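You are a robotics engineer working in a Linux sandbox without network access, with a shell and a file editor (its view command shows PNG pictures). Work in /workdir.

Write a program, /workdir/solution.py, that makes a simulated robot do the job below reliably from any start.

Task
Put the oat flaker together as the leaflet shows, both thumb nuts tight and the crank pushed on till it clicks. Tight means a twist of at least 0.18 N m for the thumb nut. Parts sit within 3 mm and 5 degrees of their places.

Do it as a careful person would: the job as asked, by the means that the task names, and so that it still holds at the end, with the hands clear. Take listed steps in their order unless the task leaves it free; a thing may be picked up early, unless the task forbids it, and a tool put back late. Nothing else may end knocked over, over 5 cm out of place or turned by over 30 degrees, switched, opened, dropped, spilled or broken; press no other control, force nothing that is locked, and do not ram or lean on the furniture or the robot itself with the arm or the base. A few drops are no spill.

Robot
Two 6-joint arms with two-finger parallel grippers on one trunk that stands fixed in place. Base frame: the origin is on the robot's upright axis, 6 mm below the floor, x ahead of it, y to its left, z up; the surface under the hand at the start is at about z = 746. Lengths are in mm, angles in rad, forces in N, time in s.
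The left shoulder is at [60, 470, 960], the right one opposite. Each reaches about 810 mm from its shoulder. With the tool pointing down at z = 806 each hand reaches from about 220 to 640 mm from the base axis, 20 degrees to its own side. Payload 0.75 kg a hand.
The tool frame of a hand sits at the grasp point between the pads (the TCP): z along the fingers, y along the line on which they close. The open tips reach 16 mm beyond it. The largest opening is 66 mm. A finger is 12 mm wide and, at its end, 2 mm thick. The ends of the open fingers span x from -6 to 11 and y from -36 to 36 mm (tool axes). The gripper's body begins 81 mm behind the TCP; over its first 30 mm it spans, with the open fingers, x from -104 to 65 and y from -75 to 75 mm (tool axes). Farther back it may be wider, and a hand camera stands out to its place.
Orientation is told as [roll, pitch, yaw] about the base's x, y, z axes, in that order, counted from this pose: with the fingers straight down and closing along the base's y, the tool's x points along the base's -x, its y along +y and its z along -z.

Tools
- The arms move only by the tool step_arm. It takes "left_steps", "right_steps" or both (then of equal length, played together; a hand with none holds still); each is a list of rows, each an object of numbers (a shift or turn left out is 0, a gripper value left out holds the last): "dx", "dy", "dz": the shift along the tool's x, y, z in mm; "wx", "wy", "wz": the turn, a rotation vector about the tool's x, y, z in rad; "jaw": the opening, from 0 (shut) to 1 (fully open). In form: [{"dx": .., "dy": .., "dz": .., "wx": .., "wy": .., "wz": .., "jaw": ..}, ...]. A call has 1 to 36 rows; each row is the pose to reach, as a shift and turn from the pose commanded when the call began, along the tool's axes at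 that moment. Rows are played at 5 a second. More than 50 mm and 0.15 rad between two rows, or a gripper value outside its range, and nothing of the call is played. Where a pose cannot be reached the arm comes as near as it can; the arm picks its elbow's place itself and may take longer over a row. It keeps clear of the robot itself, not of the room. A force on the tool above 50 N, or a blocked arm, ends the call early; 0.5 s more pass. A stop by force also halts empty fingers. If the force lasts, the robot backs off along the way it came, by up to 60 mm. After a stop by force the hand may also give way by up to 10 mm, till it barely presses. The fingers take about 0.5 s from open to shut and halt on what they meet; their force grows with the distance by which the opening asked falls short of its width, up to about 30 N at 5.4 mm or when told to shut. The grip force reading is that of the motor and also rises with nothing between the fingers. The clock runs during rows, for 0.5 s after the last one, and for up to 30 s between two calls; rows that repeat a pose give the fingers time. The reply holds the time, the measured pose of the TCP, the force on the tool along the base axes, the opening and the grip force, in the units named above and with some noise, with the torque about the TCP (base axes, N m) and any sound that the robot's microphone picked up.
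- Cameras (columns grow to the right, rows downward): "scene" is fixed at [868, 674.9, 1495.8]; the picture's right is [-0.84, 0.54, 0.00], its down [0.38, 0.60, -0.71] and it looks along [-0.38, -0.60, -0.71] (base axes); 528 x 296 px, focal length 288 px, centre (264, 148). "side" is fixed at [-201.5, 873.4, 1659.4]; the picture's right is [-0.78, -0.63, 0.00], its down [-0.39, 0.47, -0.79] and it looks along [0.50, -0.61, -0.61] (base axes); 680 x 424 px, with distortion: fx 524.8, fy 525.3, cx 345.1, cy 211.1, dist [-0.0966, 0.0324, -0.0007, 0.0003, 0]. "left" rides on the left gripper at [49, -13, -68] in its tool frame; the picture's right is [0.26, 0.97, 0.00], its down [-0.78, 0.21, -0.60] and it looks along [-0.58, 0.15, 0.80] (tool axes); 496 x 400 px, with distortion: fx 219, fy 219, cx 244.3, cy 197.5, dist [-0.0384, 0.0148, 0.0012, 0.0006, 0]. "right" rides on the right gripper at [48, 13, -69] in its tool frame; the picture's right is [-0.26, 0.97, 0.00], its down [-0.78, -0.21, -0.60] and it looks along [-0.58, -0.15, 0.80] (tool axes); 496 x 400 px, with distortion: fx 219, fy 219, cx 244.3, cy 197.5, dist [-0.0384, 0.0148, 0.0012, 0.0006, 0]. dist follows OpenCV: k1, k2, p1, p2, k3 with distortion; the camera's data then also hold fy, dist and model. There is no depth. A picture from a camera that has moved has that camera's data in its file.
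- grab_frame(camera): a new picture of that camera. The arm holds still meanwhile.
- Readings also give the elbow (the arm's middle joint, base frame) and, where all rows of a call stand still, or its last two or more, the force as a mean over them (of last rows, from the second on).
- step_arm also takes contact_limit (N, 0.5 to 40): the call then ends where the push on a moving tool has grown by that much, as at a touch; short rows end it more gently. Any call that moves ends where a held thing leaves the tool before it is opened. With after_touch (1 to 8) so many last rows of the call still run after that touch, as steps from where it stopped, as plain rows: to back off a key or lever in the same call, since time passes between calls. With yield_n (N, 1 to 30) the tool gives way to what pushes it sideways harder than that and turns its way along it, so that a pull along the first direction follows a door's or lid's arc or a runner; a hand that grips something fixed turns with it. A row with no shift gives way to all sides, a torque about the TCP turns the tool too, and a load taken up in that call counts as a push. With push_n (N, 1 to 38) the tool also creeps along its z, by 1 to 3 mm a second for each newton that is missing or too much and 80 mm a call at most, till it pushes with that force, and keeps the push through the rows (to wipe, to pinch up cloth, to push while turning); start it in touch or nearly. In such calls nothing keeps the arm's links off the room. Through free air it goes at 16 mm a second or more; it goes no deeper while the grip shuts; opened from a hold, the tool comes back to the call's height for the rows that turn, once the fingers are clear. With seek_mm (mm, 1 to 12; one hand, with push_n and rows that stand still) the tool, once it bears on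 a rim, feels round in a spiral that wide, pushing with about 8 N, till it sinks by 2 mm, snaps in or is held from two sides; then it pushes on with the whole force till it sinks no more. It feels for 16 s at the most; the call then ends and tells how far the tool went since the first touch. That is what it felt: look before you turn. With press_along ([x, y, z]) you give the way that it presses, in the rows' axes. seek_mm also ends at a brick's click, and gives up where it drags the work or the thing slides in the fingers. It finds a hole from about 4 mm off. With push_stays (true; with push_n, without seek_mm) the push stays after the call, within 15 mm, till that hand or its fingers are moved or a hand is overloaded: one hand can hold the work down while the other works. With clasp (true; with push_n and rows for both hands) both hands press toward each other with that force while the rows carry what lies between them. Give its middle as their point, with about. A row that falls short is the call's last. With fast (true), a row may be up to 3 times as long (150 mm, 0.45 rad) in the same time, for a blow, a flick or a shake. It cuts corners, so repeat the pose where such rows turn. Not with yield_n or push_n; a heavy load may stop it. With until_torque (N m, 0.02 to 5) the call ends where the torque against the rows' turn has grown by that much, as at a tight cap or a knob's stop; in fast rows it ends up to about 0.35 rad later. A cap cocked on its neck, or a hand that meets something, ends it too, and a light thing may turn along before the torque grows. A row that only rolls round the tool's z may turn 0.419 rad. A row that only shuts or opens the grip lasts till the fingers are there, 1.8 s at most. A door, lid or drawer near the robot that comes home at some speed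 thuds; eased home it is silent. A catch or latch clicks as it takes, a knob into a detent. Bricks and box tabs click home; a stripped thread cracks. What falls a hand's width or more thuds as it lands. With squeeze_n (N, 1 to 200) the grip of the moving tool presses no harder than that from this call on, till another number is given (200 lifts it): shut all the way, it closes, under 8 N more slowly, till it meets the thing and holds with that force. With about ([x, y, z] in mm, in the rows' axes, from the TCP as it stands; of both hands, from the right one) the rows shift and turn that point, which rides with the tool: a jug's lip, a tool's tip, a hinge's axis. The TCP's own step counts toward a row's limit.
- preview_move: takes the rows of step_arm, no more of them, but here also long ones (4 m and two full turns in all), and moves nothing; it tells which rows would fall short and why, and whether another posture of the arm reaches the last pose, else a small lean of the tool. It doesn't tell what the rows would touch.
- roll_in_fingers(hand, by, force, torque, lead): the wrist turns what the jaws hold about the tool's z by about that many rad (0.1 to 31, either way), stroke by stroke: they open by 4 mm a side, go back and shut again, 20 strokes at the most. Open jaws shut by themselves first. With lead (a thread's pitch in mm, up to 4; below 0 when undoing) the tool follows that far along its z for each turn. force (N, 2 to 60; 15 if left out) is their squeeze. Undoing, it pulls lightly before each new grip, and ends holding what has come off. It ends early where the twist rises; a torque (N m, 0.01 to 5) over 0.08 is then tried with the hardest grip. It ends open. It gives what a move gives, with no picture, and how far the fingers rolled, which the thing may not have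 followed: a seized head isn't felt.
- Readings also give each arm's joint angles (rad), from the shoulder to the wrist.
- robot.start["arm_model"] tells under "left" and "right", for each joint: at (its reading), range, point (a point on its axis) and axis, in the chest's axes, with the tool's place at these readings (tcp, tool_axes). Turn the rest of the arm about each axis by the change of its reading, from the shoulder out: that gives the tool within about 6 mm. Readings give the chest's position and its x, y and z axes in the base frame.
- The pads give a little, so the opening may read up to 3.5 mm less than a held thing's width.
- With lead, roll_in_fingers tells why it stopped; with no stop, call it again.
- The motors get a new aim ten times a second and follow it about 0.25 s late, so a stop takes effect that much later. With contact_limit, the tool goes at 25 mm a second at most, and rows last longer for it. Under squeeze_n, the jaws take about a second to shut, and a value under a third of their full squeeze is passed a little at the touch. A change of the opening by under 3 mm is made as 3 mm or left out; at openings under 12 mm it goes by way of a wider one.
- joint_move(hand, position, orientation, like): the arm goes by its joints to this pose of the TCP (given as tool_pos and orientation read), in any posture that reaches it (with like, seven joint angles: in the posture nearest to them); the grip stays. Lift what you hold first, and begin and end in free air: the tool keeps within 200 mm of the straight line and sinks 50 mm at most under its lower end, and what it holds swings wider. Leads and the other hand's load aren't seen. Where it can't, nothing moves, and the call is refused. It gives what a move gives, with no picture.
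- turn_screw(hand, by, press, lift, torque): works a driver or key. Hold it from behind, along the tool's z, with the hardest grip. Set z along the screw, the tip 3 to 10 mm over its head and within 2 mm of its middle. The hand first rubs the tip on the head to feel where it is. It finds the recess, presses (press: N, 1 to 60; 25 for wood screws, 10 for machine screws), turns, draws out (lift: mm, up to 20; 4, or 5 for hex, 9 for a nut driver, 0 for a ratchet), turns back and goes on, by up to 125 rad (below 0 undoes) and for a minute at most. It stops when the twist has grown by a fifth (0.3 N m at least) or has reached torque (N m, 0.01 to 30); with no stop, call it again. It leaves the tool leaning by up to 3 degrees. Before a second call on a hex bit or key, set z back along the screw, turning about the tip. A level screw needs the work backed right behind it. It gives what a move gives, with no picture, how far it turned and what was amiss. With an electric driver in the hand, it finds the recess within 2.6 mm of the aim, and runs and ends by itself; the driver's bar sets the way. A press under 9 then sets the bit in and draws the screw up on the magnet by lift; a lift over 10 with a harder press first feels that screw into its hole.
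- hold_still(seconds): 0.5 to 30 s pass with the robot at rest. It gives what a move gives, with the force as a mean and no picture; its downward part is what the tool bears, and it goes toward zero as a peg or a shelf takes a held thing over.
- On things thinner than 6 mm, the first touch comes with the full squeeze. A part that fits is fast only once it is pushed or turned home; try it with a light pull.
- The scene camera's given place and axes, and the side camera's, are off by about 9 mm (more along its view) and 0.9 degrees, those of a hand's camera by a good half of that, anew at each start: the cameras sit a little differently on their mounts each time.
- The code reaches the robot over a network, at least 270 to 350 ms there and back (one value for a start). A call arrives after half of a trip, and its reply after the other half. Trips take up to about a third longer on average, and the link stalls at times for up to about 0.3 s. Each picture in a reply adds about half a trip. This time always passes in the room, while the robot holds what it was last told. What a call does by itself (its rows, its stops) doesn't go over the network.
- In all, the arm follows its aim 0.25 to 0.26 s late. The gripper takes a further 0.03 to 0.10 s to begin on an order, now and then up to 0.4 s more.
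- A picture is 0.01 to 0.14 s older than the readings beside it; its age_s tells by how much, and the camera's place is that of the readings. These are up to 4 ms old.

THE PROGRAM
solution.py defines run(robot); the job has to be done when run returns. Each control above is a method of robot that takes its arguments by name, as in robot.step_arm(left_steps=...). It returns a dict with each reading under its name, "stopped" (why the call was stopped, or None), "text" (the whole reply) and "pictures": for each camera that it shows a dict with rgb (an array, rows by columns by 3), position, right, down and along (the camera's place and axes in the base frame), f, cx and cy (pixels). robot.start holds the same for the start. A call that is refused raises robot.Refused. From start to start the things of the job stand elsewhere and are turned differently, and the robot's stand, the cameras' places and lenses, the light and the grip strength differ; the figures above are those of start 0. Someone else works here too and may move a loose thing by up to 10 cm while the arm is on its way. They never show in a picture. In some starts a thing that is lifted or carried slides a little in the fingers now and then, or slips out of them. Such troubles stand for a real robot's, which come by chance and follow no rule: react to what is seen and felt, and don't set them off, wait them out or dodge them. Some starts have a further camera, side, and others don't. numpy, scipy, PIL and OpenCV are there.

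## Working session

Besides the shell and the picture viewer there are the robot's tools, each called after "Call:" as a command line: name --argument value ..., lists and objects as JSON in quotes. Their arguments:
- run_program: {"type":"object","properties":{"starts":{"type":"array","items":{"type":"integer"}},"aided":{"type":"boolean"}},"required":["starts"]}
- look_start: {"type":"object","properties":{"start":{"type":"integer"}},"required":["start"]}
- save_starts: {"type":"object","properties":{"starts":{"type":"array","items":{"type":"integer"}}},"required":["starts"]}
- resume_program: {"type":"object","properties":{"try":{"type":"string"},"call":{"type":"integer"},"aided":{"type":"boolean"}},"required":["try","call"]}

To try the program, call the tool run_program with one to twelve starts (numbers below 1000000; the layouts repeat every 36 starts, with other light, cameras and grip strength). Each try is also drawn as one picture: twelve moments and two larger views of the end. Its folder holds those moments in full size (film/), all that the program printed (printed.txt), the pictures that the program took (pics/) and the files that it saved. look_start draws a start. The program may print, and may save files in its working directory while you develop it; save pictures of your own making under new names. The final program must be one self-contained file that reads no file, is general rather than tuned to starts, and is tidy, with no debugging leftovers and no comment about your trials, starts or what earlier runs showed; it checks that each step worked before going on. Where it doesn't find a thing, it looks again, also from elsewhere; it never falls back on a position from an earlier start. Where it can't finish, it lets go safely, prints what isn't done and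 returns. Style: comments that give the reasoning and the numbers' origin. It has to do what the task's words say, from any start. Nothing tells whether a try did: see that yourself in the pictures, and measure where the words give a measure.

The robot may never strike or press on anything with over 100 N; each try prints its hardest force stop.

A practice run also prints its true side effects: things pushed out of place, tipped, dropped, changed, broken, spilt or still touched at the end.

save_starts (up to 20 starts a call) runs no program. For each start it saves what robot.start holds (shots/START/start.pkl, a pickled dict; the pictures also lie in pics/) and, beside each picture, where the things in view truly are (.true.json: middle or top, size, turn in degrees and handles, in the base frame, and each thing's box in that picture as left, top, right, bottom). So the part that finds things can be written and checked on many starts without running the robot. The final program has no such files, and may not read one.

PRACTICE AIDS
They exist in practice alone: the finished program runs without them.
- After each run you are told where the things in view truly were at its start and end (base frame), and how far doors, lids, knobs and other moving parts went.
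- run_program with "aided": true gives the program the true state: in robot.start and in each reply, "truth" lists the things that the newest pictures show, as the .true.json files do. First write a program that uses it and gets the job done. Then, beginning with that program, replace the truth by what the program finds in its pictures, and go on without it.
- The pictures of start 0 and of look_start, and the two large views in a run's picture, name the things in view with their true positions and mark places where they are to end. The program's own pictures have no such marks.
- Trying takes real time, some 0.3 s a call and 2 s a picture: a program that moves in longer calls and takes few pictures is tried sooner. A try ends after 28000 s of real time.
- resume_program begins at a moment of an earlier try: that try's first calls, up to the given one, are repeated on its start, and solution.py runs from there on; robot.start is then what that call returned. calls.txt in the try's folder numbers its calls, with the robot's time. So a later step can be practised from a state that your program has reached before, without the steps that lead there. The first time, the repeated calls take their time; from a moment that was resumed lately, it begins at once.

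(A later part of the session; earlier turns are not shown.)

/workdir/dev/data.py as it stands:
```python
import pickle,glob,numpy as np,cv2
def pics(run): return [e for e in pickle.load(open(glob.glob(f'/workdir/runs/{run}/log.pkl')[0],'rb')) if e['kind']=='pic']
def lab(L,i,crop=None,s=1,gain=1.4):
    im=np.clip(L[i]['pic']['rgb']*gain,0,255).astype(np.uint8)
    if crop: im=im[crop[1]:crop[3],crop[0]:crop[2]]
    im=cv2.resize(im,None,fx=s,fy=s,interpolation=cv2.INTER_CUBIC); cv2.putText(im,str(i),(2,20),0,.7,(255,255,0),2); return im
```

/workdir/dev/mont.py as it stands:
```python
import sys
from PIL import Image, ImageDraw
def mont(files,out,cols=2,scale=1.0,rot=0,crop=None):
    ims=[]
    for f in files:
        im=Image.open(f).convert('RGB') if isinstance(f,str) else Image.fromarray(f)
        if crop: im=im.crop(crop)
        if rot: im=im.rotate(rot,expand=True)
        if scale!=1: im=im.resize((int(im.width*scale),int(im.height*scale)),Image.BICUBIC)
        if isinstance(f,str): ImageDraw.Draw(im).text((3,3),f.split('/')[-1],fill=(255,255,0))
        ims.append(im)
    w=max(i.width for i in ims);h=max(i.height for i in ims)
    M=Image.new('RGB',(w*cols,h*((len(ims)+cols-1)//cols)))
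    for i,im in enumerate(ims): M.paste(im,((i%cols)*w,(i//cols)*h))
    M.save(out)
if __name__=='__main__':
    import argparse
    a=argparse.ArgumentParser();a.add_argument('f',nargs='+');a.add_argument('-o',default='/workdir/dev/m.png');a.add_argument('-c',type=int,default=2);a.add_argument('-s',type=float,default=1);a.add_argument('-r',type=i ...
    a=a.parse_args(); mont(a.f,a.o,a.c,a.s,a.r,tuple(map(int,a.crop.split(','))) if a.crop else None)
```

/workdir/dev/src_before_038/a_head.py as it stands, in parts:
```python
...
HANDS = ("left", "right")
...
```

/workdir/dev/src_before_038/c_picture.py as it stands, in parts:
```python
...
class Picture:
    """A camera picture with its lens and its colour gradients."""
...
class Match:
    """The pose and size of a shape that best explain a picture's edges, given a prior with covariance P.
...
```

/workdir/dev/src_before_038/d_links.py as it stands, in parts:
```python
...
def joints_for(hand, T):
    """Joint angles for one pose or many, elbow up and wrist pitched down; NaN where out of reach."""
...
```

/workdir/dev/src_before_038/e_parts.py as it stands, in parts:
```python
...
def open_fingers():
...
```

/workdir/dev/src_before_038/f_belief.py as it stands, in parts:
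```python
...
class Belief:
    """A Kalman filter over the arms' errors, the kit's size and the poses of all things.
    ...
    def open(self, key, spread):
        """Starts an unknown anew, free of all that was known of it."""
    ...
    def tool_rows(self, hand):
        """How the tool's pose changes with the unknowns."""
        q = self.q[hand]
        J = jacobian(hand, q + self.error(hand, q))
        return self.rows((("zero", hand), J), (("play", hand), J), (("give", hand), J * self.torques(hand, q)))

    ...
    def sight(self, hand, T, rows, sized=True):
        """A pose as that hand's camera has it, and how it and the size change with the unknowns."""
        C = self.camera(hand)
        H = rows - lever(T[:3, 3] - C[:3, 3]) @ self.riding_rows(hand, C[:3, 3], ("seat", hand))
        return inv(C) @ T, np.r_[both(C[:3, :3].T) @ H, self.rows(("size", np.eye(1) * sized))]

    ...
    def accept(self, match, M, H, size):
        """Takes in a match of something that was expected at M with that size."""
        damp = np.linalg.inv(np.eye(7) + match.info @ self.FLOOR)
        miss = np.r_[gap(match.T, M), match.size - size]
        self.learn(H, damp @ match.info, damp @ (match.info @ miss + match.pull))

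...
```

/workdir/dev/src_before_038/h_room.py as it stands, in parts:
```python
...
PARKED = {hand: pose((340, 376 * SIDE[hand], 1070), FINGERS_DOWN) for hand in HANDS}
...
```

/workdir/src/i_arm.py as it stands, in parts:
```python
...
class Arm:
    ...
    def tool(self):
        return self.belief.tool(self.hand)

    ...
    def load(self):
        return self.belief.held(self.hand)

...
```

```bash
cd /workdir && cat src/m_fit.py src/z_run.py
```

```text
# ---------------------------------------------------------------- handling the parts

class Guide:
    """The straight way of a held part into its seat.  Heights count from the seat, along that way.

    The arm is soft, so a part that bears on something just stays behind its aim, at about 0.7 N a mm.
    """

    def __init__(self, fitter, arm, step, seat):
        self.fitter, self.scout, self.arm, self.step, self.body = fitter, fitter.scout, arm, step, arm.load
        self.seat = shifted(inv(self.scout.base.T) @ seat, -step.drop * step.way)
        self.rims = [rim * arm.belief.size for rim in step.rims]
        self.aside = 0 * X  # how far the way was felt to lie from where it was seen

    def tool(self, height, aside=0 * X, turn=0.0):
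        offset = np.r_[height * self.step.way + self.aside + aside, turn * self.step.way]
        return self.scout.base.T @ nudge(self.seat, offset) @ inv(self.body.T)

    @property
    def place(self):
        return gap(inv(self.scout.base.T) @ self.arm.belief.where(self.body), self.seat)[:3]

    @property
    def reached(self):
        return self.place @ self.step.way

    @property
    def stiff(self):
        """The direction across the way in which the arm is stiffest: toward its shoulder, or up."""
        way, out = self.step.way, (self.arm.tool[:3, 3] - SHOULDER[self.arm.hand]) @ self.scout.base.T[:3, :3]
        return unit(np.cross(way, np.cross(Z, out)))

    def push(self, height):
        self.arm.belief.jolt(self.scout.flaker, (.7, .7, .1, .001, .001, .007))
        self.arm.slide(self.tool(height), 2 if abs(self.reached - height) < 15 else 4, free=False, rest=1)

    def stir(self, reach, force):
        """Rubs the part lightly over what it bears on, till it sinks.

        The arm is too soft round its waist to drag a part that way against friction.  So the part
        is shaken the stiff way, and while it slides it also drifts across, to one side and the other.
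        """
        arm, way, stall, stiff, base = self.arm, self.step.way, self.reached, self.stiff, self.scout.base.T[:3, :3]
        for rows in np.arange(1, 81).reshape(-1, 8):
            drifts = np.interp(rows, (0, 16, 48, 80), (0, .45, -.9, .9))[:, None] * np.cross(way, stiff)
            path = arm.path_through([
                self.tool(stall, reach * (drift + math.sin(i * math.pi / 4) * stiff), .006 * reach * math.sin(i / 2))
                for i, drift in zip(rows, drifts)])
            if path is None:
                return
            arm.send([aim + arm.lead(-force * base @ way) for aim in arm.aims_for(path)[0]])
            LOG('   at', self.place)
            if self.reached < stall - 1.5:
                self.aside = self.place - self.reached * way
                return

    def lift(self, height):
        """Goes straight back from where the part is."""
        self.aside = self.place - self.reached * self.step.way
        self.push(height)
        self.aside = 0 * X

    def feel(self, rim):
        """The height of the rod's top, found by setting a nut down on it halfway between its hole and its edge."""
        self.aside = 5 * self.stiff
        self.arm.approach(self.tool(rim + 6), 1.5, across=self.step.way)
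        self.push(rim - 4.5)
        felt = self.reached
        self.lift(max(rim, felt) + 7)
        LOG('FELT', '%.1f' % (felt - rim))
        return np.clip(felt, rim - 3.5, rim + 5)

    def enter(self, seen, *observers):
        """Gets the part past a rim, whose height is seen to about 3 mm.

        For a nut's short way in that is too rough, and its head would sink nearly as far beside the rod.
        """
        depth, nut = min(10, seen - self.step.drop + 2), self.step.kind == "nut"
        for reach in (4, -4, 5.5, -5.5):
            self.aside = 0 * X
            self.arm.approach(self.tool(seen + 7), 3)
            self.fitter.check_load(self.arm, *observers)
            self.scout.confirm()
            rim = self.feel(seen) if nut else seen
            self.arm.approach(self.tool(max(rim, seen) + 4), 1, across=self.step.way)
            self.push(rim - 5)
            stall = self.reached
            if stall > rim - 3:
                self.stir(reach, 2.5)
            second = rim - self.reached  #DEV
            self.push(rim - depth)
            LOG('ENTRY', self.step.name, (4, -4, 5.5, -5.5).index(reach), 'depth %.1f/%.1f/%.1f of %.1f aside %.1f' % (rim - stall, second, rim - self.reached, depth, np.linalg.norm(np.cross(self.place, self.step.way))))
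            if self.reached < np.clip(stall, rim, rim + 4) - .45 * depth:
                if nut:
                    self.fitter.check_load(self.arm, *observers)
                    LOG('ONROD', self.place)
                if np.linalg.norm(np.cross(self.place, self.step.way)) < (4.5 if nut else 8):
                    return
            self.lift(seen + 9)
        raise Trouble(f"the {self.step.name} doesn't find its way in")

    def lower(self, height):
        """Goes down the guide in stages; a part that cocks and jams on the way is eased and shaken."""
        for reach in (2, -2.5, 3, 0):
            stages = np.linspace(self.reached, height, 2 + int(abs(self.reached - height) / 25))
            for stage in stages[1:]:
                if self.reached > stage + 1:
                    self.push(stage)
                if self.reached > stage + 4:
                    break
            else:
                return
            LOG('JAM', self.step.name, self.reached, stage)
            self.push(self.reached + 1)
            self.fitter.check_load(self.arm)
            self.aside = 0 * X
            if reach and self.reached > height + 4:
                self.push(self.reached - 5)
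                self.stir(reach, 3.5)
        # from a little way up it may still settle by its own weight
        if self.reached > height + 25:
            raise Trouble(f"the {self.step.name} jams on its way down")


class Fitter:
    """Takes parts up, sets them down and fits them."""

    # how a part may have gone astray in the fingers: along the pads, round them, or any way
    SLIPS = (8, .5, 8, .01, .04, .01), (4, 2, 4, .08, .25, .08), (10, 6, 10, .25, .35, .25)

    def __init__(self, scout):
        self.scout, self.belief, self.room, self.arms = scout, scout.belief, scout.room, scout.arms
        self.taken_from = self.taken_with = None  # the part's pose and the tool's at the last grip

    def opening_for(self, tool, body, width, least, most):
        """The opening that is halfway between a part and what stands beside it, on the way to or from `tool`."""
        way, spares = np.array([withdrawn(tool, back) for back in (0, 10, 25)]), np.arange(least, 2 * most + 3, 3)
        gaps = np.array([self.room.beside(way, width + spare, self.room.things([body]), 1).min() for spare in spares])
        return min(66, width + max(least, spares[np.argmin(np.r_[gaps[1:] > gaps[0] - .7, 0])] / 2))

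    def take(self, leg):
        arm, body, scout = self.arms[leg.hand], leg.body, self.scout
        wanted, views = inv(body.T) @ leg.tool, []
        self.arms[OTHER[leg.hand]].park()
        arm.opening = self.opening_for(leg.tool, body, leg.span, 7, 30)
        arm.travel(withdrawn(leg.tool, 55))
        self.belief.loosen(body, (2.5, 2.5, 1.5, .01, .01, .03))
        for back in (22, 0):
            pic = scout.glance(arm)
            scout.review(arm, pic)
            scout.confirm()
            views.append(View(self.belief, arm.hand, pic))
            arm.approach(withdrawn(body.T @ wanted, back), 2 + back / 10)
        arm.grip(0)
        width = arm.width + .45  # as the pads give
        if scout.reconsider(body, views, body.T @ leg.grip, width):
            raise Trouble(f"the {body.kind} lies on another face than it seemed")
        if not -4 < width - leg.width < 6.5:
            self.belief.loosen(body, (4, 4, 2, .05, .05, .1))
            raise Trouble(f"the fingers closed to {arm.width:.0f} mm on the {body.kind}")
        # the fingers square the part up to themselves, but leave it as it was within their plane
        offset = gap(inv(body.T @ wanted) @ arm.tool, np.eye(4)) * [1, 0, 1, 0, 1, 0]
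        self.taken_from, self.taken_with, arm.hold = body.T, arm.tool, arm.width
        body.T, body.hand = inv(leg.grip @ nudge(np.eye(4), offset)), arm.hand
        self.belief.open(body, (1, .8, 1, .03, .03 + self.belief.doubt(body)[3:5].max(), .04))
        arm.slide(shifted(arm.tool, leg.lift), 7, free=False)
        self.check_load(arm)
        return arm

    def check_load(self, arm, *observers):
        """Measures how the part sits in the fingers, in which it may have slid."""
        body = arm.load
        self.belief.loosen(body, (1, .2, 1, .01, .03, .01))
        seen = [self.scout.refresh(arm, self.scout.glance(arm), body, *self.SLIPS)]
        seen += [self.scout.refresh(viewer, self.scout.glance(viewer), body, *self.SLIPS * (not seen[0]))
                 for viewer in observers]
        if any(seen):
            return
        LOG('UNSEEN', body.kind, seen)
        if arm.width < .3 * arm.hold:
            arm.lose()
        if False in seen and body.kind != "brush":
            raise Trouble(f"the {body.kind} doesn't sit in the fingers as it should")

    def let_go(self, arm):
        body = arm.load
        opening = self.opening_for(arm.tool, body, arm.width + 2, 4, 14)
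        self.belief.release(body, (1, 1, 2, .03, .03, .03))
        arm.grip(opening)
        arm.withdraw()

    def set_down(self, arm, spot=None):
        """Stands the part that is held on the spot or, if the grip doesn't allow that, on any free one."""
        body, planner = arm.load, Planner(self.scout, arm.load)
        T = planner.best_pose([] if spot is None else [planner.stop_at(spot, spare=4)])
        for any_face in (False, True):
            T = planner.best_pose(planner.spots(any_face)) if T is None else T
        T = self.taken_with @ body.T if T is None else T
        self.arms[OTHER[arm.hand]].park()
        arm.travel(shifted(T, 35 * Z) @ inv(body.T))
        with contextlib.suppress(Trouble):
            self.check_load(arm)
        if arm.load:
            arm.approach(shifted(T, 5 * Z) @ inv(body.T), 2)
            arm.slide(shifted(T, -2 * Z) @ inv(body.T), 3, free=False)
            self.let_go(arm)
            flat = levelled(body.kind, body.T)
            flat[2, 3] += carry(T, body.shape.hull)[:, 2].min() - carry(flat, body.shape.hull)[:, 2].min()
            fall = np.linalg.norm(gap(flat, body.T)[3:])
            body.T = flat
            self.belief.open(body, (3 + 8 * fall, 3 + 8 * fall, 2, .02, .02, .05 + .3 * fall))
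            self.scout.review(arm, self.scout.glance(arm))

    def put_by(self, arm):
        """The last resort for a part that is held: straight down onto whatever is there."""
        for _ in range(4):
            arm.slide(shifted(arm.tool, -max(0, arm.gaps([arm.joints], 100)[0]) * Z), 6, free=False)
        self.let_go(arm)

    def offer(self, guide):
        """Brings the part before its guide."""
        self.arms[OTHER[guide.arm.hand]].park()
        guide.arm.travel(guide.tool(guide.rims[0] + 12))
        guide.step.body = guide.body

    def insert(self, guide):
        """Lines the part up with both cameras, and takes it down to its seat."""
        step, other = guide.step, self.arms[OTHER[guide.arm.hand]]
        if step.threads(self.scout, self.belief.where(guide.body)):
            step.body = guide.body
        else:
            self.offer(guide)
            self.scout.watch(other, guide.body)
            guide.enter(guide.rims[0], other)
            other.park()
        for rim in guide.rims[1:]:
            guide.lower(rim + 7)
            guide.enter(rim)
        guide.lower(step.drop)
        LOG('SEAT', step.name, 'height %.1f' % guide.reached)

    def verify(self, arm, step, height=0.0):
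        """Checks that the part which was let go has come down to that height, from three sides if need be."""
        scout, body, astray, votes = self.scout, step.body, [], []
        left_at, seats = body.T, step.poses(scout, height)
        seats = sorted(seats, key=lambda T: np.linalg.norm(gap(T, left_at)[3:]))[:24 if step.kind == "crank" else 1]
        for viewer in (arm, self.arms[OTHER[arm.hand]], arm):
            if votes:
                self.arms[OTHER[viewer.hand]].park()
                scout.watch(viewer, body)
            pic = scout.glance(viewer)
            scout.confirm()
            for T in seats + [left_at]:
                self.belief.rest_on(body, T, scout.base, (2, 2, 4, .04, .15 if step.kind == "crank" else .04, .07))
                votes.append(scout.refresh(viewer, pic, body))
                above, aside, angle = step.miss(scout, body.T)
                if votes[-1] or len(seats) < 2: LOG('VERIFY', step.name, votes[-1], 'up %.1f aside %.1f angle %.1f' % (above - height, aside, angle / DEG))  #DEV
                # a part that has missed its guide rests on a rim, at least 4 mm up or 5 degrees askew
                if votes[-1] and above < height + 3.2 and aside < 5 and angle < 4.5 * DEG:
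                    return self.settle(body, seats[0] if T is left_at else T)
                astray += [body.T] * bool(votes[-1])
        if not astray and False not in votes and step.miss(scout, left_at)[0] < step.drop + 4:
            return self.settle(body, seats[0])  # it was felt to go home, and no picture says otherwise
        step.body, body.fitted = None, False
        if astray:
            self.belief.rest_on(body, astray[-1], scout.base, (2, 2, 2, .04, .04, .04))
        else:
            scout.forget(body)
        raise Trouble(f"the {step.name} is not in its seat")

    def settle(self, body, T):
        self.belief.rest_on(body, T, self.scout.base, (.6, .6, 3, .01, .01, .01))
        body.fitted = True

    def clear(self, arm, step):
        """Gets a hand empty and away from the work, whatever has gone wrong."""
        if arm.load:
            T = self.belief.where(arm.load)
            if step.threads(self.scout, T):
                # pulled up, it might jam and take the flaker along
                step.body = arm.load
                return self.let_go(arm)
            if step.near(self.scout, T):
                out = max(0, step.mouth + 12 - step.miss(self.scout, T)[0]) * self.scout.base.T[:3, :3] @ step.way
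                arm.slide(shifted(arm.tool, out), 4, free=False)
            step.body = None
            # rollers and the brush are only safe in their holders
            return self.set_down(arm, self.taken_from if step.kind in ("long roller", "short roller", "brush") else None)
        if arm.opening < max(arm.width - 2, 1):
            arm.grip(arm.width + 10)
        if arm.gaps([arm.joints])[0] < 15:
            arm.withdraw()


# ---------------------------------------------------------------- the job

# Besides the troubles that are foreseen, a wild picture or reading may upset the arithmetic.
SETBACKS = Trouble, ArithmeticError, ValueError, IndexError, cv2.error


class Job:
    ATTEMPTS = 9  # for each step; a part may have to be set down and taken anew up to three times

    def __init__(self, robot):
        self.belief = Belief()
        self.room = Room(self.belief)
        self.arms = {}
        for hand in HANDS:
            self.arms[hand] = Arm(robot, self.belief, self.room, hand, self.arms)
        self.scout = Scout(self.belief, self.room, self.arms)
        self.fitter, self.steps, self.doubts = Fitter(self.scout), leaflet(), []
        self.arms["left"].note(robot.start)
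        for hand, arm in self.arms.items():
            arm.aim = self.belief.q[hand].copy()

    def prepare(self):
        scout = self.scout
        for hand, arm in self.arms.items():
            arm.jump(joints_for(hand, PARKED[hand]))
        self.persist(scout.find_base)
        for hand in ("right", "left"):
            self.persist(scout.calibrate, self.arms[hand])
            self.persist(scout.survey, hand, [kind for kind in KIT if KIT[kind][0] == hand])

    @staticmethod
    def persist(look, *arguments):
        for _ in range(2):
            with contextlib.suppress(*SETBACKS):
                return look(*arguments)
        return look(*arguments)

    def fetch(self, step):
        """Takes a part of the step's kind one leg on: to its seat, or to a spot from which it can be taken better."""
        scout, fitter = self.scout, self.fitter
        bodies = [body for body in scout.loose if body.kind == step.kind]
        bodies = [body for body in bodies if step.near(scout, body.T)] or bodies
        self.room.make_way([])
        legs = [Planner(scout, body).first_leg(step) for body in bodies]
        if not any(legs):
            self.room.make_way(bodies)
            legs = [Planner(scout, body, bold=True).first_leg(step) for body in bodies]
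        if not any(legs):
            # they may have been seen wrongly
            for body in bodies:
                scout.forget(body)
            raise NoWay(f"no grip takes a {step.kind} to its place" if legs else f"no {step.kind} is to be seen")
        leg = min(filter(None, legs), key=lambda leg: leg.cost)
        arm = fitter.take(leg)
        planner = Planner(scout, leg.body)
        seat = planner.best_pose([planner.seat(step)] * (leg.spot is None))
        if seat is None:
            fitter.set_down(arm, leg.spot)
            return arm
        guide = Guide(fitter, arm, step, seat)
        if step.kind == "crank":
            Press(guide).run()
        else:
            fitter.insert(guide)
        fitter.let_go(arm)
        return arm

    def attempt(self, step):
        scout, fitter = self.scout, self.fitter
        arm = min(self.arms.values(), key=lambda a: np.linalg.norm(gap(a.tool, scout.base.T)[:3]))
        if scout.strayed:
            self.arms[OTHER[arm.hand]].park()
            scout.find_flaker(arm)
        if scout.lost_at is not None or not step.body and not any(body.kind == step.kind for body in scout.loose):
            scout.find_again()
        if not step.body:
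            arm = self.fetch(step)
        if step.body and step.kind == "nut":
            fitter.verify(arm, step, max(0, THREAD - step.turns))
            spanner = Spanner(fitter, step)
            tight, arm = spanner.run(), spanner.arm
            LOG('TWIST', tight, step.turns, spanner.arm.hand, spanner.tilt / DEG, len(spanner.axes))
            self.doubts += [f"the {step.name} wasn't felt to get tight"] * (not tight)
        if step.body:
            fitter.verify(arm, step)
            step.done = True

    def recover(self, step):
        """Gets both hands empty and clear, the idle one first, and notes a part that has fallen."""
        for arm in sorted(self.arms.values(), key=lambda a: bool(a.load)):
            for _ in range(3):
                with contextlib.suppress(*SETBACKS):
                    self.fitter.clear(arm, step)
                    break
            # what fell over its guide may have dropped in, so that is looked for there first
            if arm.dropped and arm.dropped is not step.body:
                self.scout.forget(arm.dropped)
            arm.dropped = None
        step.turns *= bool(step.body)

    def work(self):
        """Each part goes on top of the last, so the work ends at a step that can't be done."""
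        for step in self.steps:
            for _ in range(self.ATTEMPTS):
                try:
                    if not step.done and not any(arm.load for arm in self.arms.values()):
                        self.attempt(step)
                except SETBACKS:
                    LOG('TROUBLE', __import__('sys').exc_info()[1])
                    self.recover(step)
            if not step.done:
                return

    def finish(self):
        for arm in self.arms.values():
            with contextlib.suppress(*SETBACKS):
                if arm.load:
                    self.fitter.put_by(arm)
            with contextlib.suppress(*SETBACKS):
                arm.park()
        undone = [step.name for step in self.steps if not step.done]
        print("Not fitted: " + ", ".join(undone) if undone else "The oat flaker is together", *self.doubts, sep="; ")


def run(robot):
    job = Job(robot)
    try:
        job.prepare()
        job.work()
    except SETBACKS as trouble:
        print(trouble)
    job.finish()
```

```bash
cd /workdir && sed -n 1,60p src/c_picture.py; cat dev/t48.py; cat src/f_belief.py
```

```text
# ---------------------------------------------------------------- matching shapes to pictures

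class Picture:
    """A camera picture with its lens and its colour gradients."""

    BINS = 8

    def __init__(self, data):
        self.rgb = data["rgb"]
        self.h, self.w = self.rgb.shape[:2]
        self.f = np.array([data["f"], data.get("fy", data["f"])], float)
        self.c = np.array([data["cx"], data["cy"]], float)
        self.dist = np.array(data.get("dist", [0] * 5), float)
        u, _, vt = np.linalg.svd(np.array([data["right"], data["down"], data["along"]], float).T)
        self.told = pose(data["position"], u @ vt)
        # brightness, red against blue and green against both; hue counts more, as shade leaves it alone
        mix = np.array([[1 / 3, 1 / 3, 1 / 3], [.8, 0, -.8], [-.8, 1.6, -.8]], np.float32)
        layers = cv2.GaussianBlur(self.rgb.astype(np.float32), (0, 0), .7) @ mix.T
        layers[..., 1:] = cv2.GaussianBlur(np.ascontiguousarray(layers[..., 1:]), (0, 0), .7)
        # contrast is taken against the brightness nearby, so that a shadowed edge counts as a lit one does
        near = cv2.GaussianBlur(layers[..., 0], (0, 0), 5)[..., None] + 25
        self.gx = cv2.Sobel(layers, cv2.CV_32F, 1, 0) / 8 / near
        self.gy = cv2.Sobel(layers, cv2.CV_32F, 0, 1) / 8 / near
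        self.maps = {}

    def project(self, p):
        x, y = (p[..., i] / np.maximum(p[..., 2], 1) for i in (0, 1))
        r2 = np.minimum(x * x + y * y, 4)
        k1, k2, p1, p2, k3 = self.dist
        s = 1 + r2 * (k1 + r2 * (k2 + r2 * k3))
        return self.c + self.f * np.stack([x * s + 2 * p1 * x * y + p2 * (r2 + 2 * x * x),
                                           y * s + 2 * p2 * x * y + p1 * (r2 + 2 * y * y)], -1)

    def rays(self, uv):
        K = np.array([[self.f[0], 0, self.c[0]], [0, self.f[1], self.c[1]], [0, 0, 1]])
        xy = cv2.undistortPoints(np.array(uv, float).reshape(-1, 1, 2), K, self.dist).reshape(-1, 2)
        return np.c_[xy, np.ones(len(xy))]

    def inside(self, uv, margin=3):
        u, v = uv[..., 0], uv[..., 1]
        return (u > margin) & (v > margin) & (u < self.w - 1 - margin) & (v < self.h - 1 - margin)

    @staticmethod
    def read(layer, uv):
        uv = uv.astype(np.float32)
        return cv2.remap(layer, uv[..., 0], uv[..., 1], cv2.INTER_LINEAR, borderMode=cv2.BORDER_REPLICATE)

    @staticmethod
    def clarity(across, along):
        """0 to 1 from squared gradients; wood grain gives about 0.02 a pixel, a real edge 0.05 and more."""
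        e = np.maximum(across - 2 * along, 0)
        return e / (e + .035 ** 2)

    def nearness(self, reach):
        """For each edge direction: how clear an edge lies within about that many pixels."""
        if reach not in self.maps:
            xx, xy, yy = ((a * b).sum(2) for a, b in ((self.gx, self.gx), (self.gx, self.gy), (self.gy, self.gy)))
            disc = cv2.getStructuringElement(cv2.MORPH_ELLIPSE, (2 * (reach // 2) + 1,) * 2)
from sh import *
np.set_printoptions(precision=1,suppress=True,linewidth=200)
def seat(data,h,clip,wide=1):
    B=Belief(); B.q[h]=joints_for(h,PARKED[h])
    if clip: data=dict(data,rgb=np.maximum(data['rgb'],clip*np.percentile(data['rgb'],85)))
    M,H=B.sight(h,B.tool(h),B.tool_rows(h),sized=False)
    m=Match(Picture(data),open_fingers(),M,1.0,wide*H@B.P@H.T+B.FLOOR/4,tries=8)
    return np.r_[gap(inv(m.T),MOUNT[h])*[1,1,1,1e3,1e3,1e3],m.share,m.surprise]
if __name__=='__main__':
  for n in (10,11,12,13):
    print(n,seat(pickle.load(open(rdir('037_start33')+'/shots/%03d.pkl'%n,'rb'))['raw'],'left',.35))
  O=[];R=[]
  for r in sorted(glob.glob('/workdir/runs/03[357]_*')):
    for h in HANDS:
        D=[d['raw'] for d in (pickle.load(open(r+'/shots/%03d.pkl'%n,'rb')) for n in range(20)) if d['hand']==h][:3]
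        a,b=(np.array([seat(d,h,c) for d in D]) for c in (0,.35)); O.append(np.c_[b,a-b])
        g=D[0]['rgb'].mean(2); R.append(np.percentile(g[330:390,20:80],95)/np.percentile(D[0]['rgb'],85))
        if abs(a-b)[:,:3].max()>1 or np.ptp(b[:,:3],axis=0).max()>1 or b[:,6].min()<.7: print(r[-11:],h,'\n',a[:,[1,5,6]].ravel(),'\n',b[:,[1,5,6]].ravel())
  O=np.concatenate(O); print(np.median(O,0),'\n',O[:,:8].std(0),O[:,7].max(),np.percentile(R,[0,50,100])*10)
# ---------------------------------------------------------------- what the robot knows

class Body:
    """A thing in the room.  T is its pose in the base frame or, while held, in that hand's tool frame."""

    def __init__(self, kind, T):
        self.kind, self.T, self.hand, self.fitted = kind, T, None, False
        self.shape = SHAPES[kind]


class Belief:
    """A Kalman filter over the arms' errors, the kit's size and the poses of all things.

    The readings are off by up to 30 mm at the fingers, but nearly all of that is a fixed zero
    error of each joint, plus its give under load and the camera's seat on the hand.  What is
    left ("play") is about 1.5 mrad a joint and changes as the arm travels.
    """

    PLAY = .0015
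    # what a match can't tell better, however long its edges: blur and the shape's own error
    FLOOR = np.diag(np.array([.12, .12, .3, .0015, .0015, .001, .002]) ** 2)

    def __init__(self):
        self.slots, self.x, self.P, self.bodies = {}, np.zeros(0), np.zeros((0, 0)), []
        self.q = {hand: np.zeros(6) for hand in HANDS}
        self.jaws = dict.fromkeys(HANDS, 66.0)
        for hand in HANDS:
            self.open(("zero", hand), [.025, .025, .025, .04, .03, .04])
            self.open(("give", hand), [0, .001, .002, .004, .004, 0])
            self.open(("play", hand), [self.PLAY] * 6)
            self.open(("seat", hand), [4, 4, 4, .009, .009, .009])
        self.open("size", [.03])
        self.x[self.slots["size"]] = .96
        self.first = self.P.copy()

    def open(self, key, spread):
        """Starts an unknown anew, free of all that was known of it."""
        if key not in self.slots:
            n = len(self.x)
            self.slots[key] = slice(n, n + len(spread))
            self.x, self.P = np.pad(self.x, (0, len(spread))), np.pad(self.P, (0, len(spread)))
        s = self.slots[key]
        self.P[s], self.P[:, s] = 0, 0
        self.P[s, s] = np.diag(np.square(spread))

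    def add(self, body, spread):
        if body not in self.bodies:
            self.bodies.append(body)
        self.open(body, spread)
        return body

    def loosen(self, key, spread):
        s = self.slots[key]
        self.P[s, s] += np.diag(np.square(spread))

    def jolt(self, bodies, spread):
        """These bodies may have moved as one, by a nudge of the first."""
        A = self.rows(*[(body, lever(body.T[:3, 3] - bodies[0].T[:3, 3]).T) for body in bodies])
        self.P += A.T * np.square(spread) @ A

    def __getitem__(self, key):
        return self.x[self.slots[key]]

    def doubt(self, key):
        return np.sqrt(np.diag(self.P)[self.slots[key]])

    @property
    def size(self):
        return self["size"][0]

    def held(self, hand):
        return next((body for body in self.bodies if body.hand == hand), None)

    def moved(self, hand, q):
        """Takes new joint readings; the play is forgotten over about half a radian of travel."""
        keep, s = math.exp(-np.linalg.norm(q - self.q[hand]) / .5), self.slots["play", hand]
        self.x[s] *= keep
        self.P[s] *= keep
        self.P[:, s] *= keep
        self.loosen(("play", hand), [self.PLAY * math.sqrt(1 - keep * keep)] * 6)
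        self.q[hand] = q

    def torques(self, hand, q):
        return weight_torques(hand, q, MASS[self.held(hand).kind] if self.held(hand) else 0)

    def error(self, hand, q):
        """The true joint angles less the read ones."""
        return self["zero", hand] + self["play", hand] + self["give", hand] * self.torques(hand, q)

    def rows(self, *terms):
        H = np.zeros((len(terms[0][1]), len(self.x)))
        for key, block in terms:
            H[:, self.slots[key]] += block
        return H

    def tool(self, hand):
        return tool_at(hand, self.q[hand] + self.error(hand, self.q[hand]))

    def camera(self, hand):
        return self.tool(hand) @ nudge(MOUNT[hand], self["seat", hand])

    def where(self, body):
        return self.tool(body.hand) @ body.T if body.hand else body.T

    def tool_rows(self, hand):
        """How the tool's pose changes with the unknowns."""
        q = self.q[hand]
        J = jacobian(hand, q + self.error(hand, q))
        return self.rows((("zero", hand), J), (("play", hand), J), (("give", hand), J * self.torques(hand, q)))

    def riding_rows(self, hand, point, key=None):
        """The same for a point that rides on the tool and has an unknown nudge of its own there."""
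        T = self.tool(hand)
        H = lever(point - T[:3, 3]) @ self.tool_rows(hand)
        return H if key is None else H + self.rows((key, both(T[:3, :3])))

    def body_rows(self, body):
        if body.hand:
            return self.riding_rows(body.hand, self.where(body)[:3, 3], body)
        return self.rows((body, np.eye(6)))

    def sight(self, hand, T, rows, sized=True):
        """A pose as that hand's camera has it, and how it and the size change with the unknowns."""
        C = self.camera(hand)
        H = rows - lever(T[:3, 3] - C[:3, 3]) @ self.riding_rows(hand, C[:3, 3], ("seat", hand))
        return inv(C) @ T, np.r_[both(C[:3, :3].T) @ H, self.rows(("size", np.eye(1) * sized))]

    def learn(self, H, info, pull):
        """Takes in a measurement of H x, given as inverse covariance and gradient at the present mean."""
        PH = self.P @ H.T
        gain = PH @ np.linalg.inv(np.eye(len(H)) + info @ H @ PH)
        self.x += gain @ pull
        self.P -= gain @ info @ PH.T
        self.P = (self.P + self.P.T) / 2
        for body in self.bodies:
            body.T = nudge(body.T, self[body])
            self.x[self.slots[body]] = 0

    def accept(self, match, M, H, size):
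        """Takes in a match of something that was expected at M with that size."""
        damp = np.linalg.inv(np.eye(7) + match.info @ self.FLOOR)
        miss = np.r_[gap(match.T, M), match.size - size]
        self.learn(H, damp @ match.info, damp @ (match.info @ miss + match.pull))

    def tie(self, body, T, hand, H, spread):
        """Gives a body a new pose that changes with the unknowns by H, and has some doubt of its own."""
        F = np.eye(len(self.x))
        F[self.slots[body]] = H
        body.T, body.hand, self.P = T, hand, F @ self.P @ F.T
        self.loosen(body, spread)

    def release(self, body, spread):
        """Lets a held body stand in the room."""
        self.tie(body, self.where(body), None, self.body_rows(body), spread)

    def rest_on(self, body, T, support, spread):
        self.tie(body, T, None, lever(T[:3, 3] - support.T[:3, 3]) @ self.body_rows(support), spread)

    def covers(self, hand, but=()):
        """All that may hide something from that hand's camera, in the camera's frame."""
        back = inv(self.camera(hand))
        found = [(b.shape, back @ self.where(b), self.size, 1.0) for b in self.bodies if b not in but]
        found.append((DECK, back, 1, 4))
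        for other in HANDS:
            T = back @ self.tool(other)
            found += [(FINGER, T @ finger_pose(sign, self.jaws[other]), 1, .6 if other == hand else 2.5)
                      for sign in (1, -1)]
            if other != hand:
                found.append((PALM, T, 1, 4))
        return found

    def match(self, hand, pic, body, extra=0.0, tries=4):
        """Looks for a body near where it is expected; `extra` is further doubt about its pose."""
        M, H = self.sight(hand, self.where(body), self.body_rows(body))
        further = H[:, self.slots[body]] * extra
        P = H @ self.P @ H.T + further @ further.T + self.FLOOR
        return Match(pic, body.shape, M, self.size, P, self.covers(hand, [body]), tries)

    def take(self, hand, body, match):
        self.accept(match, *self.sight(hand, self.where(body), self.body_rows(body)), self.size)
```

```bash
cd /workdir && sed -n 60,228p src/c_picture.py; grep -n "def open_fingers" -A14 src/e_parts.py; cat dev/sh.py; cat dev/tr.sh
```

```text
            disc = cv2.getStructuringElement(cv2.MORPH_ELLIPSE, (2 * (reach // 2) + 1,) * 2)
            layers = []
            for a in np.arange(self.BINS) * math.pi / self.BINS:
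                c, s = math.cos(a), math.sin(a)
                across = c * c * xx + 2 * c * s * xy + s * s * yy
                m = cv2.dilate(self.clarity(across, xx + yy - across), disc)
                # print and other clutter has edges everywhere, and so proves little
                layers.append(cv2.GaussianBlur(m, (0, 0), reach / 2) - .6 * cv2.blur(m, (6 * reach + 9,) * 2))
            self.maps[reach] = np.array(layers, np.float16)
        return self.maps[reach]

    def peaks(self, uv, normal, dark, reach):
        """The three clearest edges across each sample: their offsets in pixels and their clarity."""
        steps = np.arange(-reach - .5, reach + .6, .5)
        at = uv[:, None] + steps[:, None] * normal[:, None]
        gx, gy = self.read(self.gx, at), self.read(self.gy, at)
        nx, ny = normal[:, :1, None], normal[:, 1:, None]
        g = gx * nx + gy * ny
        e = (g * g).sum(2)
        clear = self.clarity(e, ((gx * ny - gy * nx) ** 2).sum(2))
        clear *= np.where(dark[:, None] * g[..., 0] < 0, .15, 1)
        e = np.sqrt(e)
        a, b, c = e[:, :-2], e[:, 1:-1], e[:, 2:]
        # of two clear edges side by side the stronger one is the better guess
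        clear = clear[:, 1:-1] * ((b >= a) & (b > c)) * np.sqrt(b / (e.max(1, keepdims=True) + 1e-9))
        offset = steps[1:-1] + .25 * (a - c) / np.minimum(a - 2 * b + c, -1e-9)
        best = np.argsort(-clear, axis=1)[:, :3]
        return np.take_along_axis(offset, best, 1), np.take_along_axis(clear, best, 1)


class Outline:
    """The edges of a shape that a picture should show, and how they move with its pose and size.

    The seven unknowns are a nudge of the shape in the camera's frame and a change of its size.
    `covers` lists (shape, pose in the camera's frame, size, margin) of what may stand in front.
    """

    def __init__(self, pic, shape, T, size, covers=(), most=260):
        eye = inv(T)[:3, 3] / size
        p, run, weight, lighter = shape.seen_from(eye)
        q = carry(T, p * size)
        uv = pic.project(q)
        tangent = pic.project(carry(T, (p + run / 2) * size)) - pic.project(carry(T, (p - run / 2) * size))
        weight = weight * np.linalg.norm(tangent, axis=1)
        self.whole = weight.sum()
        keep = np.flatnonzero((q[:, 2] > 15) & pic.inside(uv))
        # pieces are thinned evenly along the edges, to one in about 2.5 pixels at the most
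        total = np.cumsum(weight[keep])
        step = max(2.5, weight[keep].sum() / (1.5 * most))
        marks = np.floor(total / step)
        count = np.diff(marks, prepend=0)
        keep, count = keep[count > 0], count[count > 0]
        free = ~shape.hides(eye, p[keep])
        self.whole -= step * count[~free].sum()
        for other, U, other_size, margin in covers:
            back = inv(U)
            free[free] = ~other.hides(back[:3, 3] / other_size, carry(back, q[keep[free]]) / other_size, margin)
        keep = keep[free]
        self.pic, self.size = pic, size
        self.local, self.run, self.lighter = p[keep], run[keep], lighter[keep]
        self.weight = step * count[free]
        self.length = self.weight.sum()
        if len(keep):
            self.place(T, size)

    def place(self, T, size):
        pic, R = self.pic, T[:3, :3]
        arm = self.local @ R.T * size
        q = arm + T[:3, 3]
        self.uv = pic.project(q)
        D = np.stack([pic.project(q + .1 * a) - self.uv for a in (X, Y, Z)], 2) * 10
        tangent = unit(np.einsum("nij,nj->ni", D, self.run @ R.T))
        self.normal = np.c_[-tangent[:, 1], tangent[:, 0]]
        self.dark = np.sign((np.einsum("nij,nj->ni", D, self.lighter @ R.T) * self.normal).sum(1))
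        self.J2 = np.concatenate([D, np.cross(arm[:, None], D), np.einsum("nij,nj->ni", D, arm / size)[..., None]], 2)
        self.J = np.einsum("ni,nij->nj", self.normal, self.J2)

    def guesses(self, root, rng, most):
        """Likely offsets from the prior (in units of its square root), by a random search from coarse to fine."""
        pick = np.linspace(0, len(self.uv) - 1, min(len(self.uv), 110)).astype(int)
        uv, J, w = self.uv[pick], self.J2[pick] @ root, self.weight[pick] / self.weight[pick].sum()
        angle = np.arctan2(self.normal[pick, 1], self.normal[pick, 0])
        bins = np.round(angle / math.pi * Picture.BINS).astype(int) % Picture.BINS
        # the search runs along the directions in which the prior moves the outline most
        _, swing, axes = np.linalg.svd(np.r_[(J * np.sqrt(w)[:, None, None]).reshape(-1, 7), 1e-6 * np.eye(7)], False)
        J = (J @ axes.T).reshape(-1, 7).astype(np.float32)

        def score(z, reach):
            at = np.rint(uv + (z.astype(np.float32) @ J.T).reshape(len(z), -1, 2)).astype(int)
            value = self.pic.nearness(reach)[bins, np.clip(at[..., 1], 0, self.pic.h - 1),
                                             np.clip(at[..., 0], 0, self.pic.w - 1)]
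            return (value * self.pic.inside(at, 1)) @ w - .004 * (z * z).sum(1)

        def leaders(z, value, n, apart):
            order, found = z[np.argsort(-value)], []
            while len(order) and len(found) < n:
                found.append(order[0])
                order = order[np.linalg.norm((order - order[0]) * swing, axis=1) > apart]
            return np.array(found)

        reach = 6 if swing[0] > 7 else 3
        count = int(np.clip(12 * np.prod(np.maximum(2.5 * swing / reach, 1)), 200, 5000))
        z = rng.normal(size=(count, 7)) * np.clip(swing / reach, 0, 1.25)
        z = leaders(z, score(z, reach), 3 * most, reach)
        for reach, stride in [(6, 4), (6, 3), (3, 2.5), (3, 1.5), (3, 1)][0 if reach == 6 else 2:]:
            trial = z[:, None] + rng.normal(size=(len(z), 50, 7)) * np.minimum(.6 * stride / swing, .5)
            trial[:, 0] = z
            value = score(trial.reshape(-1, 7), reach).reshape(len(z), -1)
            z = trial[np.arange(len(z)), value.argmax(1)]
        return leaders(z, value.max(1), most, 2.5) @ axes


class Match:
    """The pose and size of a shape that best explain a picture's edges, given a prior with covariance P.

    `share` is the part of the expected edge length that was found; `all_round` is the like, but
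    low unless edges of all directions were.  `seen` is the part that nothing hides.  `info` and
    `pull` are the picture's own say (inverse covariance and gradient) at the pose found.
    """

    NOISE = 1.6  # px, as if each pixel of edge were that far off: neighbours err together, by about 0.3 px

    def __init__(self, pic, shape, T, size, P, covers=(), tries=4):
        self.share = self.all_round = self.length = self.seen = self.surprise = 0.0
        self.merit, self.T, self.size = -np.inf, T, size
        line = Outline(pic, shape, T, size, covers)
        if line.length < 25:
            return
        values, vectors = np.linalg.eigh(P)
        root = vectors * np.sqrt(np.maximum(values, 1e-14))
        starts = [np.zeros(7)]
        if np.sqrt(((line.J @ root) ** 2).sum(1).mean()) > 1.5:
            starts += list(line.guesses(root, np.random.default_rng(0), tries))
        for z in starts:
            if np.abs(line.J @ root @ z).max() > 8:
                own = Outline(pic, shape, nudge(T, root @ z), size + root[6] @ z, covers)
            else:
                own = line
            if own.length >= 25:
                z, merit = self.settle(own, T, size, root, z, ((4, 2.0), (3, 1.2), (2, .8)))[:2]
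                merit = merit * min(1, own.length / line.length) * min(line.length, 400) / 6 - z @ z / 2
                if merit > self.merit:
                    self.merit, best = merit, z
        if self.merit > -np.inf:
            line = Outline(pic, shape, nudge(T, root @ best), size + root[6] @ best, covers, most=500)
            if line.length >= 25:
                z, self.share, self.info, self.pull = self.settle(line, T, size, root, best, ((2, .9), (2, .7)))
                self.T, self.size, self.surprise = nudge(T, root @ z), size + root[6] @ z, math.sqrt(z @ z)
                self.line, self.length, self.seen = line, line.length, line.length / max(line.whole, 1)
                found, expected = (np.linalg.det(line.normal.T * w * line.weight @ line.normal) for w in (line.found, 1))
                self.all_round = math.sqrt(max(found, 0) / (expected + 1e-9))

    def settle(self, line, T, size, root, z, rounds):
        """Weighted least squares, in which each sample leans toward the edges near it."""
        for reach, sigma in rounds:
            line.place(nudge(T, root @ z), size + root[6] @ z)
            offset, clear = line.pic.peaks(line.uv, line.normal, line.dark, reach)
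            A, start = line.J @ root, z
            for _ in range(4):
                miss = offset - (A @ (z - start))[:, None]
                like = clear * np.exp(-.5 * (miss / sigma) ** 2)
                w = like / (like.sum(1, keepdims=True) + .15) * (line.weight / self.NOISE ** 2)[:, None]
                wsum, wmiss = w.sum(1), (w * miss).sum(1)
                step = np.linalg.solve(A.T * wsum @ A + np.eye(7), A.T @ wmiss - z)
                z = z + step
        line.found = like.max(1)
        line.miss = (w * offset).sum(1) / (wsum + 1e-9)
        line.trust = wsum
        return z, line.found @ line.weight / line.length, line.J.T * wsum @ line.J, line.J.T @ (wmiss - wsum * (A @ step))
181:def open_fingers():
182-    s = Shape(1).box((0, 1), (0, 1), (-200, -199))
183-    for sign in (1, -1):
184-        for a, b in ((TIP_FAR, INNER_END), (TIP_BACK, OUTER_END), (TIP_FAR, TIP_NEAR)):
185-            s.line(*carry(finger_pose(sign, 66), [a, b]), -Z, Z)
186-    return s.done()
187-
188-
"""sh.py RUN n,n,.. [scale cols crop]: pictures with the belief (as it was when taken, or of the end with END=1) drawn in"""
import sys,os
sys.path.insert(0,'/workdir/dev')
import core; from core import *
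import io
NS=vars(core)
class U(pickle.Unpickler):
    def persistent_load(s,p): return NS[p[1]] if p[0]=='c' else SHAPES[p[1]] if p[0]=='s' else None
def loads(b):
    j=U(io.BytesIO(b)).load(); j.room.__dict__.setdefault('behind',0.); return j
def rdir(run): return run if '/' in run else '/workdir/runs/'+run
def shot(run,n):
    d=pickle.load(open('%s/shots/%03d.pkl'%(rdir(run),n),'rb')); return Picture(d['raw']),d['hand'],loads(d['job'])
def endjob(run,i=-1): return loads(pickle.load(open(sorted(glob.glob(rdir(run)+'/cp/*.pkl'))[i],'rb'))['job'])
def lines(B,hand,pic):
    back=inv(B.camera(hand)); return [Outline(pic,b.shape,back@B.where(b),B.size,B.covers(hand,[b])) for b in B.bodies]
def flip(im,text):
    im=np.ascontiguousarray(im[::-1,::-1]); cv2.putText(im,text,(3,16),0,.55,(255,255,0),1); return im
if __name__=='__main__':
    run=sys.argv[1]; s=float(sys.argv[3]) if len(sys.argv)>3 else 1; cols=int(sys.argv[4]) if len(sys.argv)>4 else 3
    crop=tuple(map(int,sys.argv[5].split(','))) if len(sys.argv)>5 else None; ims=[]
    for n in map(int,sys.argv[2].split(',')):
        pic,hand,job=shot(run,n)
        im=draw(pic,[] if os.environ.get('RAW') else lines(job.belief,hand,pic),int(math.ceil(s)),crop)
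        if s!=math.ceil(s): im=cv2.resize(im,None,fx=s/math.ceil(s),fy=s/math.ceil(s),interpolation=cv2.INTER_AREA)
        ims.append(flip(im,'%d %s'%(n,hand)))
    mont(ims,'/workdir/dev/m.png',cols)
#!/bin/bash
# tr.sh RUN...: only what went wrong (retries, jams, troubles), repeats folded
for r in "$@"; do echo "== $r"; grep -E "ENTRY [a-z ]* [1-9] depth|TROUBLE|FORGET|TEXT|NOLINE|JAM|UNSEEN|SLID|STRAYED|TWIST False|PULL|REFUSED|Error|VERIFY.*(False|None)" /workdir/runs/$r/log.txt | grep -v "heard: snap" | sed -E 's/^ *([0-9]+) +[0-9.]+ +/\1 /; s/ +/ /g; s/\[ /[/g; s/(NOLINE).*/\1/; s/(VERIFY.*(False|None)).*/\1/; s/; the commanded pose.*//; s/TEXT step_arm //; s/TROUBLE /!/; s/ depth .*\// /; s/ of [0-9.]*$//' | awk '{n=$1; $1=""; if(seen[$0]++<2) printf "%s%s; ",n,substr($0,1,110)}END{print ""}' | cut -c1-${W:-900}; done
```

```bash
cd /workdir && cat dev/core.py | head -20; cat > dev/t49.py <<'EOF'
from sh import *
np.set_printoptions(precision=1,suppress=True,linewidth=200)
def seat(data,h,rot=.006):
    B=Belief(); B.q[h]=joints_for(h,PARKED[h]); B.open(("seat", h), [4, 4, 4, rot,rot,rot])
    sil=dict(data,rgb=np.maximum(data['rgb'],.35*np.percentile(data['rgb'],85)))
    M,H=B.sight(h,B.tool(h),B.tool_rows(h),sized=False); P=H@B.P@H.T+B.FLOOR/4
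    m=Match(Picture(sil),open_fingers(),M,1.0,P,tries=8)
    m2=Match(Picture(data),open_fingers(),m.T,1.0,P/400+B.FLOOR/4)
    out=[]
    for mm in (m,m2):
        B=Belief(); B.q[h]=joints_for(h,PARKED[h]); B.open(("seat", h), [4, 4, 4, rot,rot,rot]); B.accept(mm,M,H,1.0); out+=list(B['seat',h]*[1,1,1,1e3,1e3,1e3])+[mm.share,mm.surprise]
    return out
O=[];bad=0;N=0
for r in sorted(glob.glob('/workdir/runs/03[357]_*')):
    S=[pickle.load(open(r+'/shots/%03d.pkl'%n,'rb')) for n in range(24)]
    for h in HANDS:
        D=[d['raw'] for d in S if d['hand']==h][:10]
        a=np.array([seat(d,h) for d in D]); med=np.median(a,0); e=abs(a-med)
        o1=e[:,:3].max(1)>.8; o2=e[:,8:11].max(1)>.8; N+=len(a); bad+=np.array([o1.sum(),o2.sum()])
        O.append(np.r_[med[8:11]-med[:3],e[~o1][:,:3].mean(0),e[~o2][:,8:11].mean(0)])
        if o1.any() or o2.any(): print(r[-11:],h,np.flatnonzero(o1),e[o1][:,:3].max(1),a[o1,6]*10,np.flatnonzero(o2),e[o2][:,8:11].max(1),a[o2,14]*10,med[[6,14]]*10)
print(N,bad,np.mean(O,0)*10,np.std(O,0)*10)
EOF
cd dev && time python t49.py
```

```text
import glob,sys
import os; os.environ["OMP_NUM_THREADS"]=os.environ["OPENBLAS_NUM_THREADS"]="1"
sys.path.insert(0,'/workdir/dev')
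for f in sorted(glob.glob('/workdir/src/*.py')): exec(compile(open(f).read(),f,'exec'))
from data import pics,lab
from mont import mont
import json,pickle,time
SC=np.array(json.load(open('/workdir/dev/scales.json')))*.9627
np.set_printoptions(precision=2,suppress=True,linewidth=180)
def draw(pic,lines,s=2,crop=None,gain=1.3,text=''):
    im=cv2.resize(np.clip(pic.rgb*gain,0,255).astype(np.uint8),None,fx=s,fy=s,interpolation=cv2.INTER_CUBIC)
    for l in lines:
        if l is None or not l.length: continue
        f=getattr(l,'found',np.ones(len(l.uv))*-1)
        for uv,k in zip(l.uv,f):
            u,v=np.round((uv+.5)*s-.5).astype(int); r=0 if s<3 else 1
            cv2.circle(im,(u,v),r,(0,255,255) if k<0 else (0,255,0) if k>.35 else (255,0,0),-1)
    if crop is not None:
        x0,y0,w,h=crop; x0=int(np.clip(x0,0,pic.w-w)); y0=int(np.clip(y0,0,pic.h-h)); im=im[y0*s:(y0+h)*s,x0*s:(x0+w)*s].copy()
    cv2.putText(im,text,(3,16),0,.55,(255,255,0),1)
/033_start0 left [9] [11.9] [3.3] [9] [11.8] [3.7] [8.6 9.2]
033_start14 left [9] [16.3] [3.9] [9] [16.2] [4.4] [8.3 9. ]
/033_start3 left [9] [15.5] [4.6] [9] [15.5] [4.6] [8.6 9.2]
/035_start1 left [2 4] [1.7 2. ] [7.6 6.9] [2 4] [1.8 2.3] [7.7 7.6] [8.1 8.8]
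035_start19 left [9] [17.6] [4.9] [9] [17.6] [4.9] [8.3 8.9]
720 [6 6] [-1.  -0.1  5.   0.5  0.8  0.9  0.3  0.7  0.5] [0.4 0.4 1.7 0.2 0.3 0.4 0.1 0.3 0.3]
real	1m48.401s
user	1m43.710s
sys	0m2.592s
```

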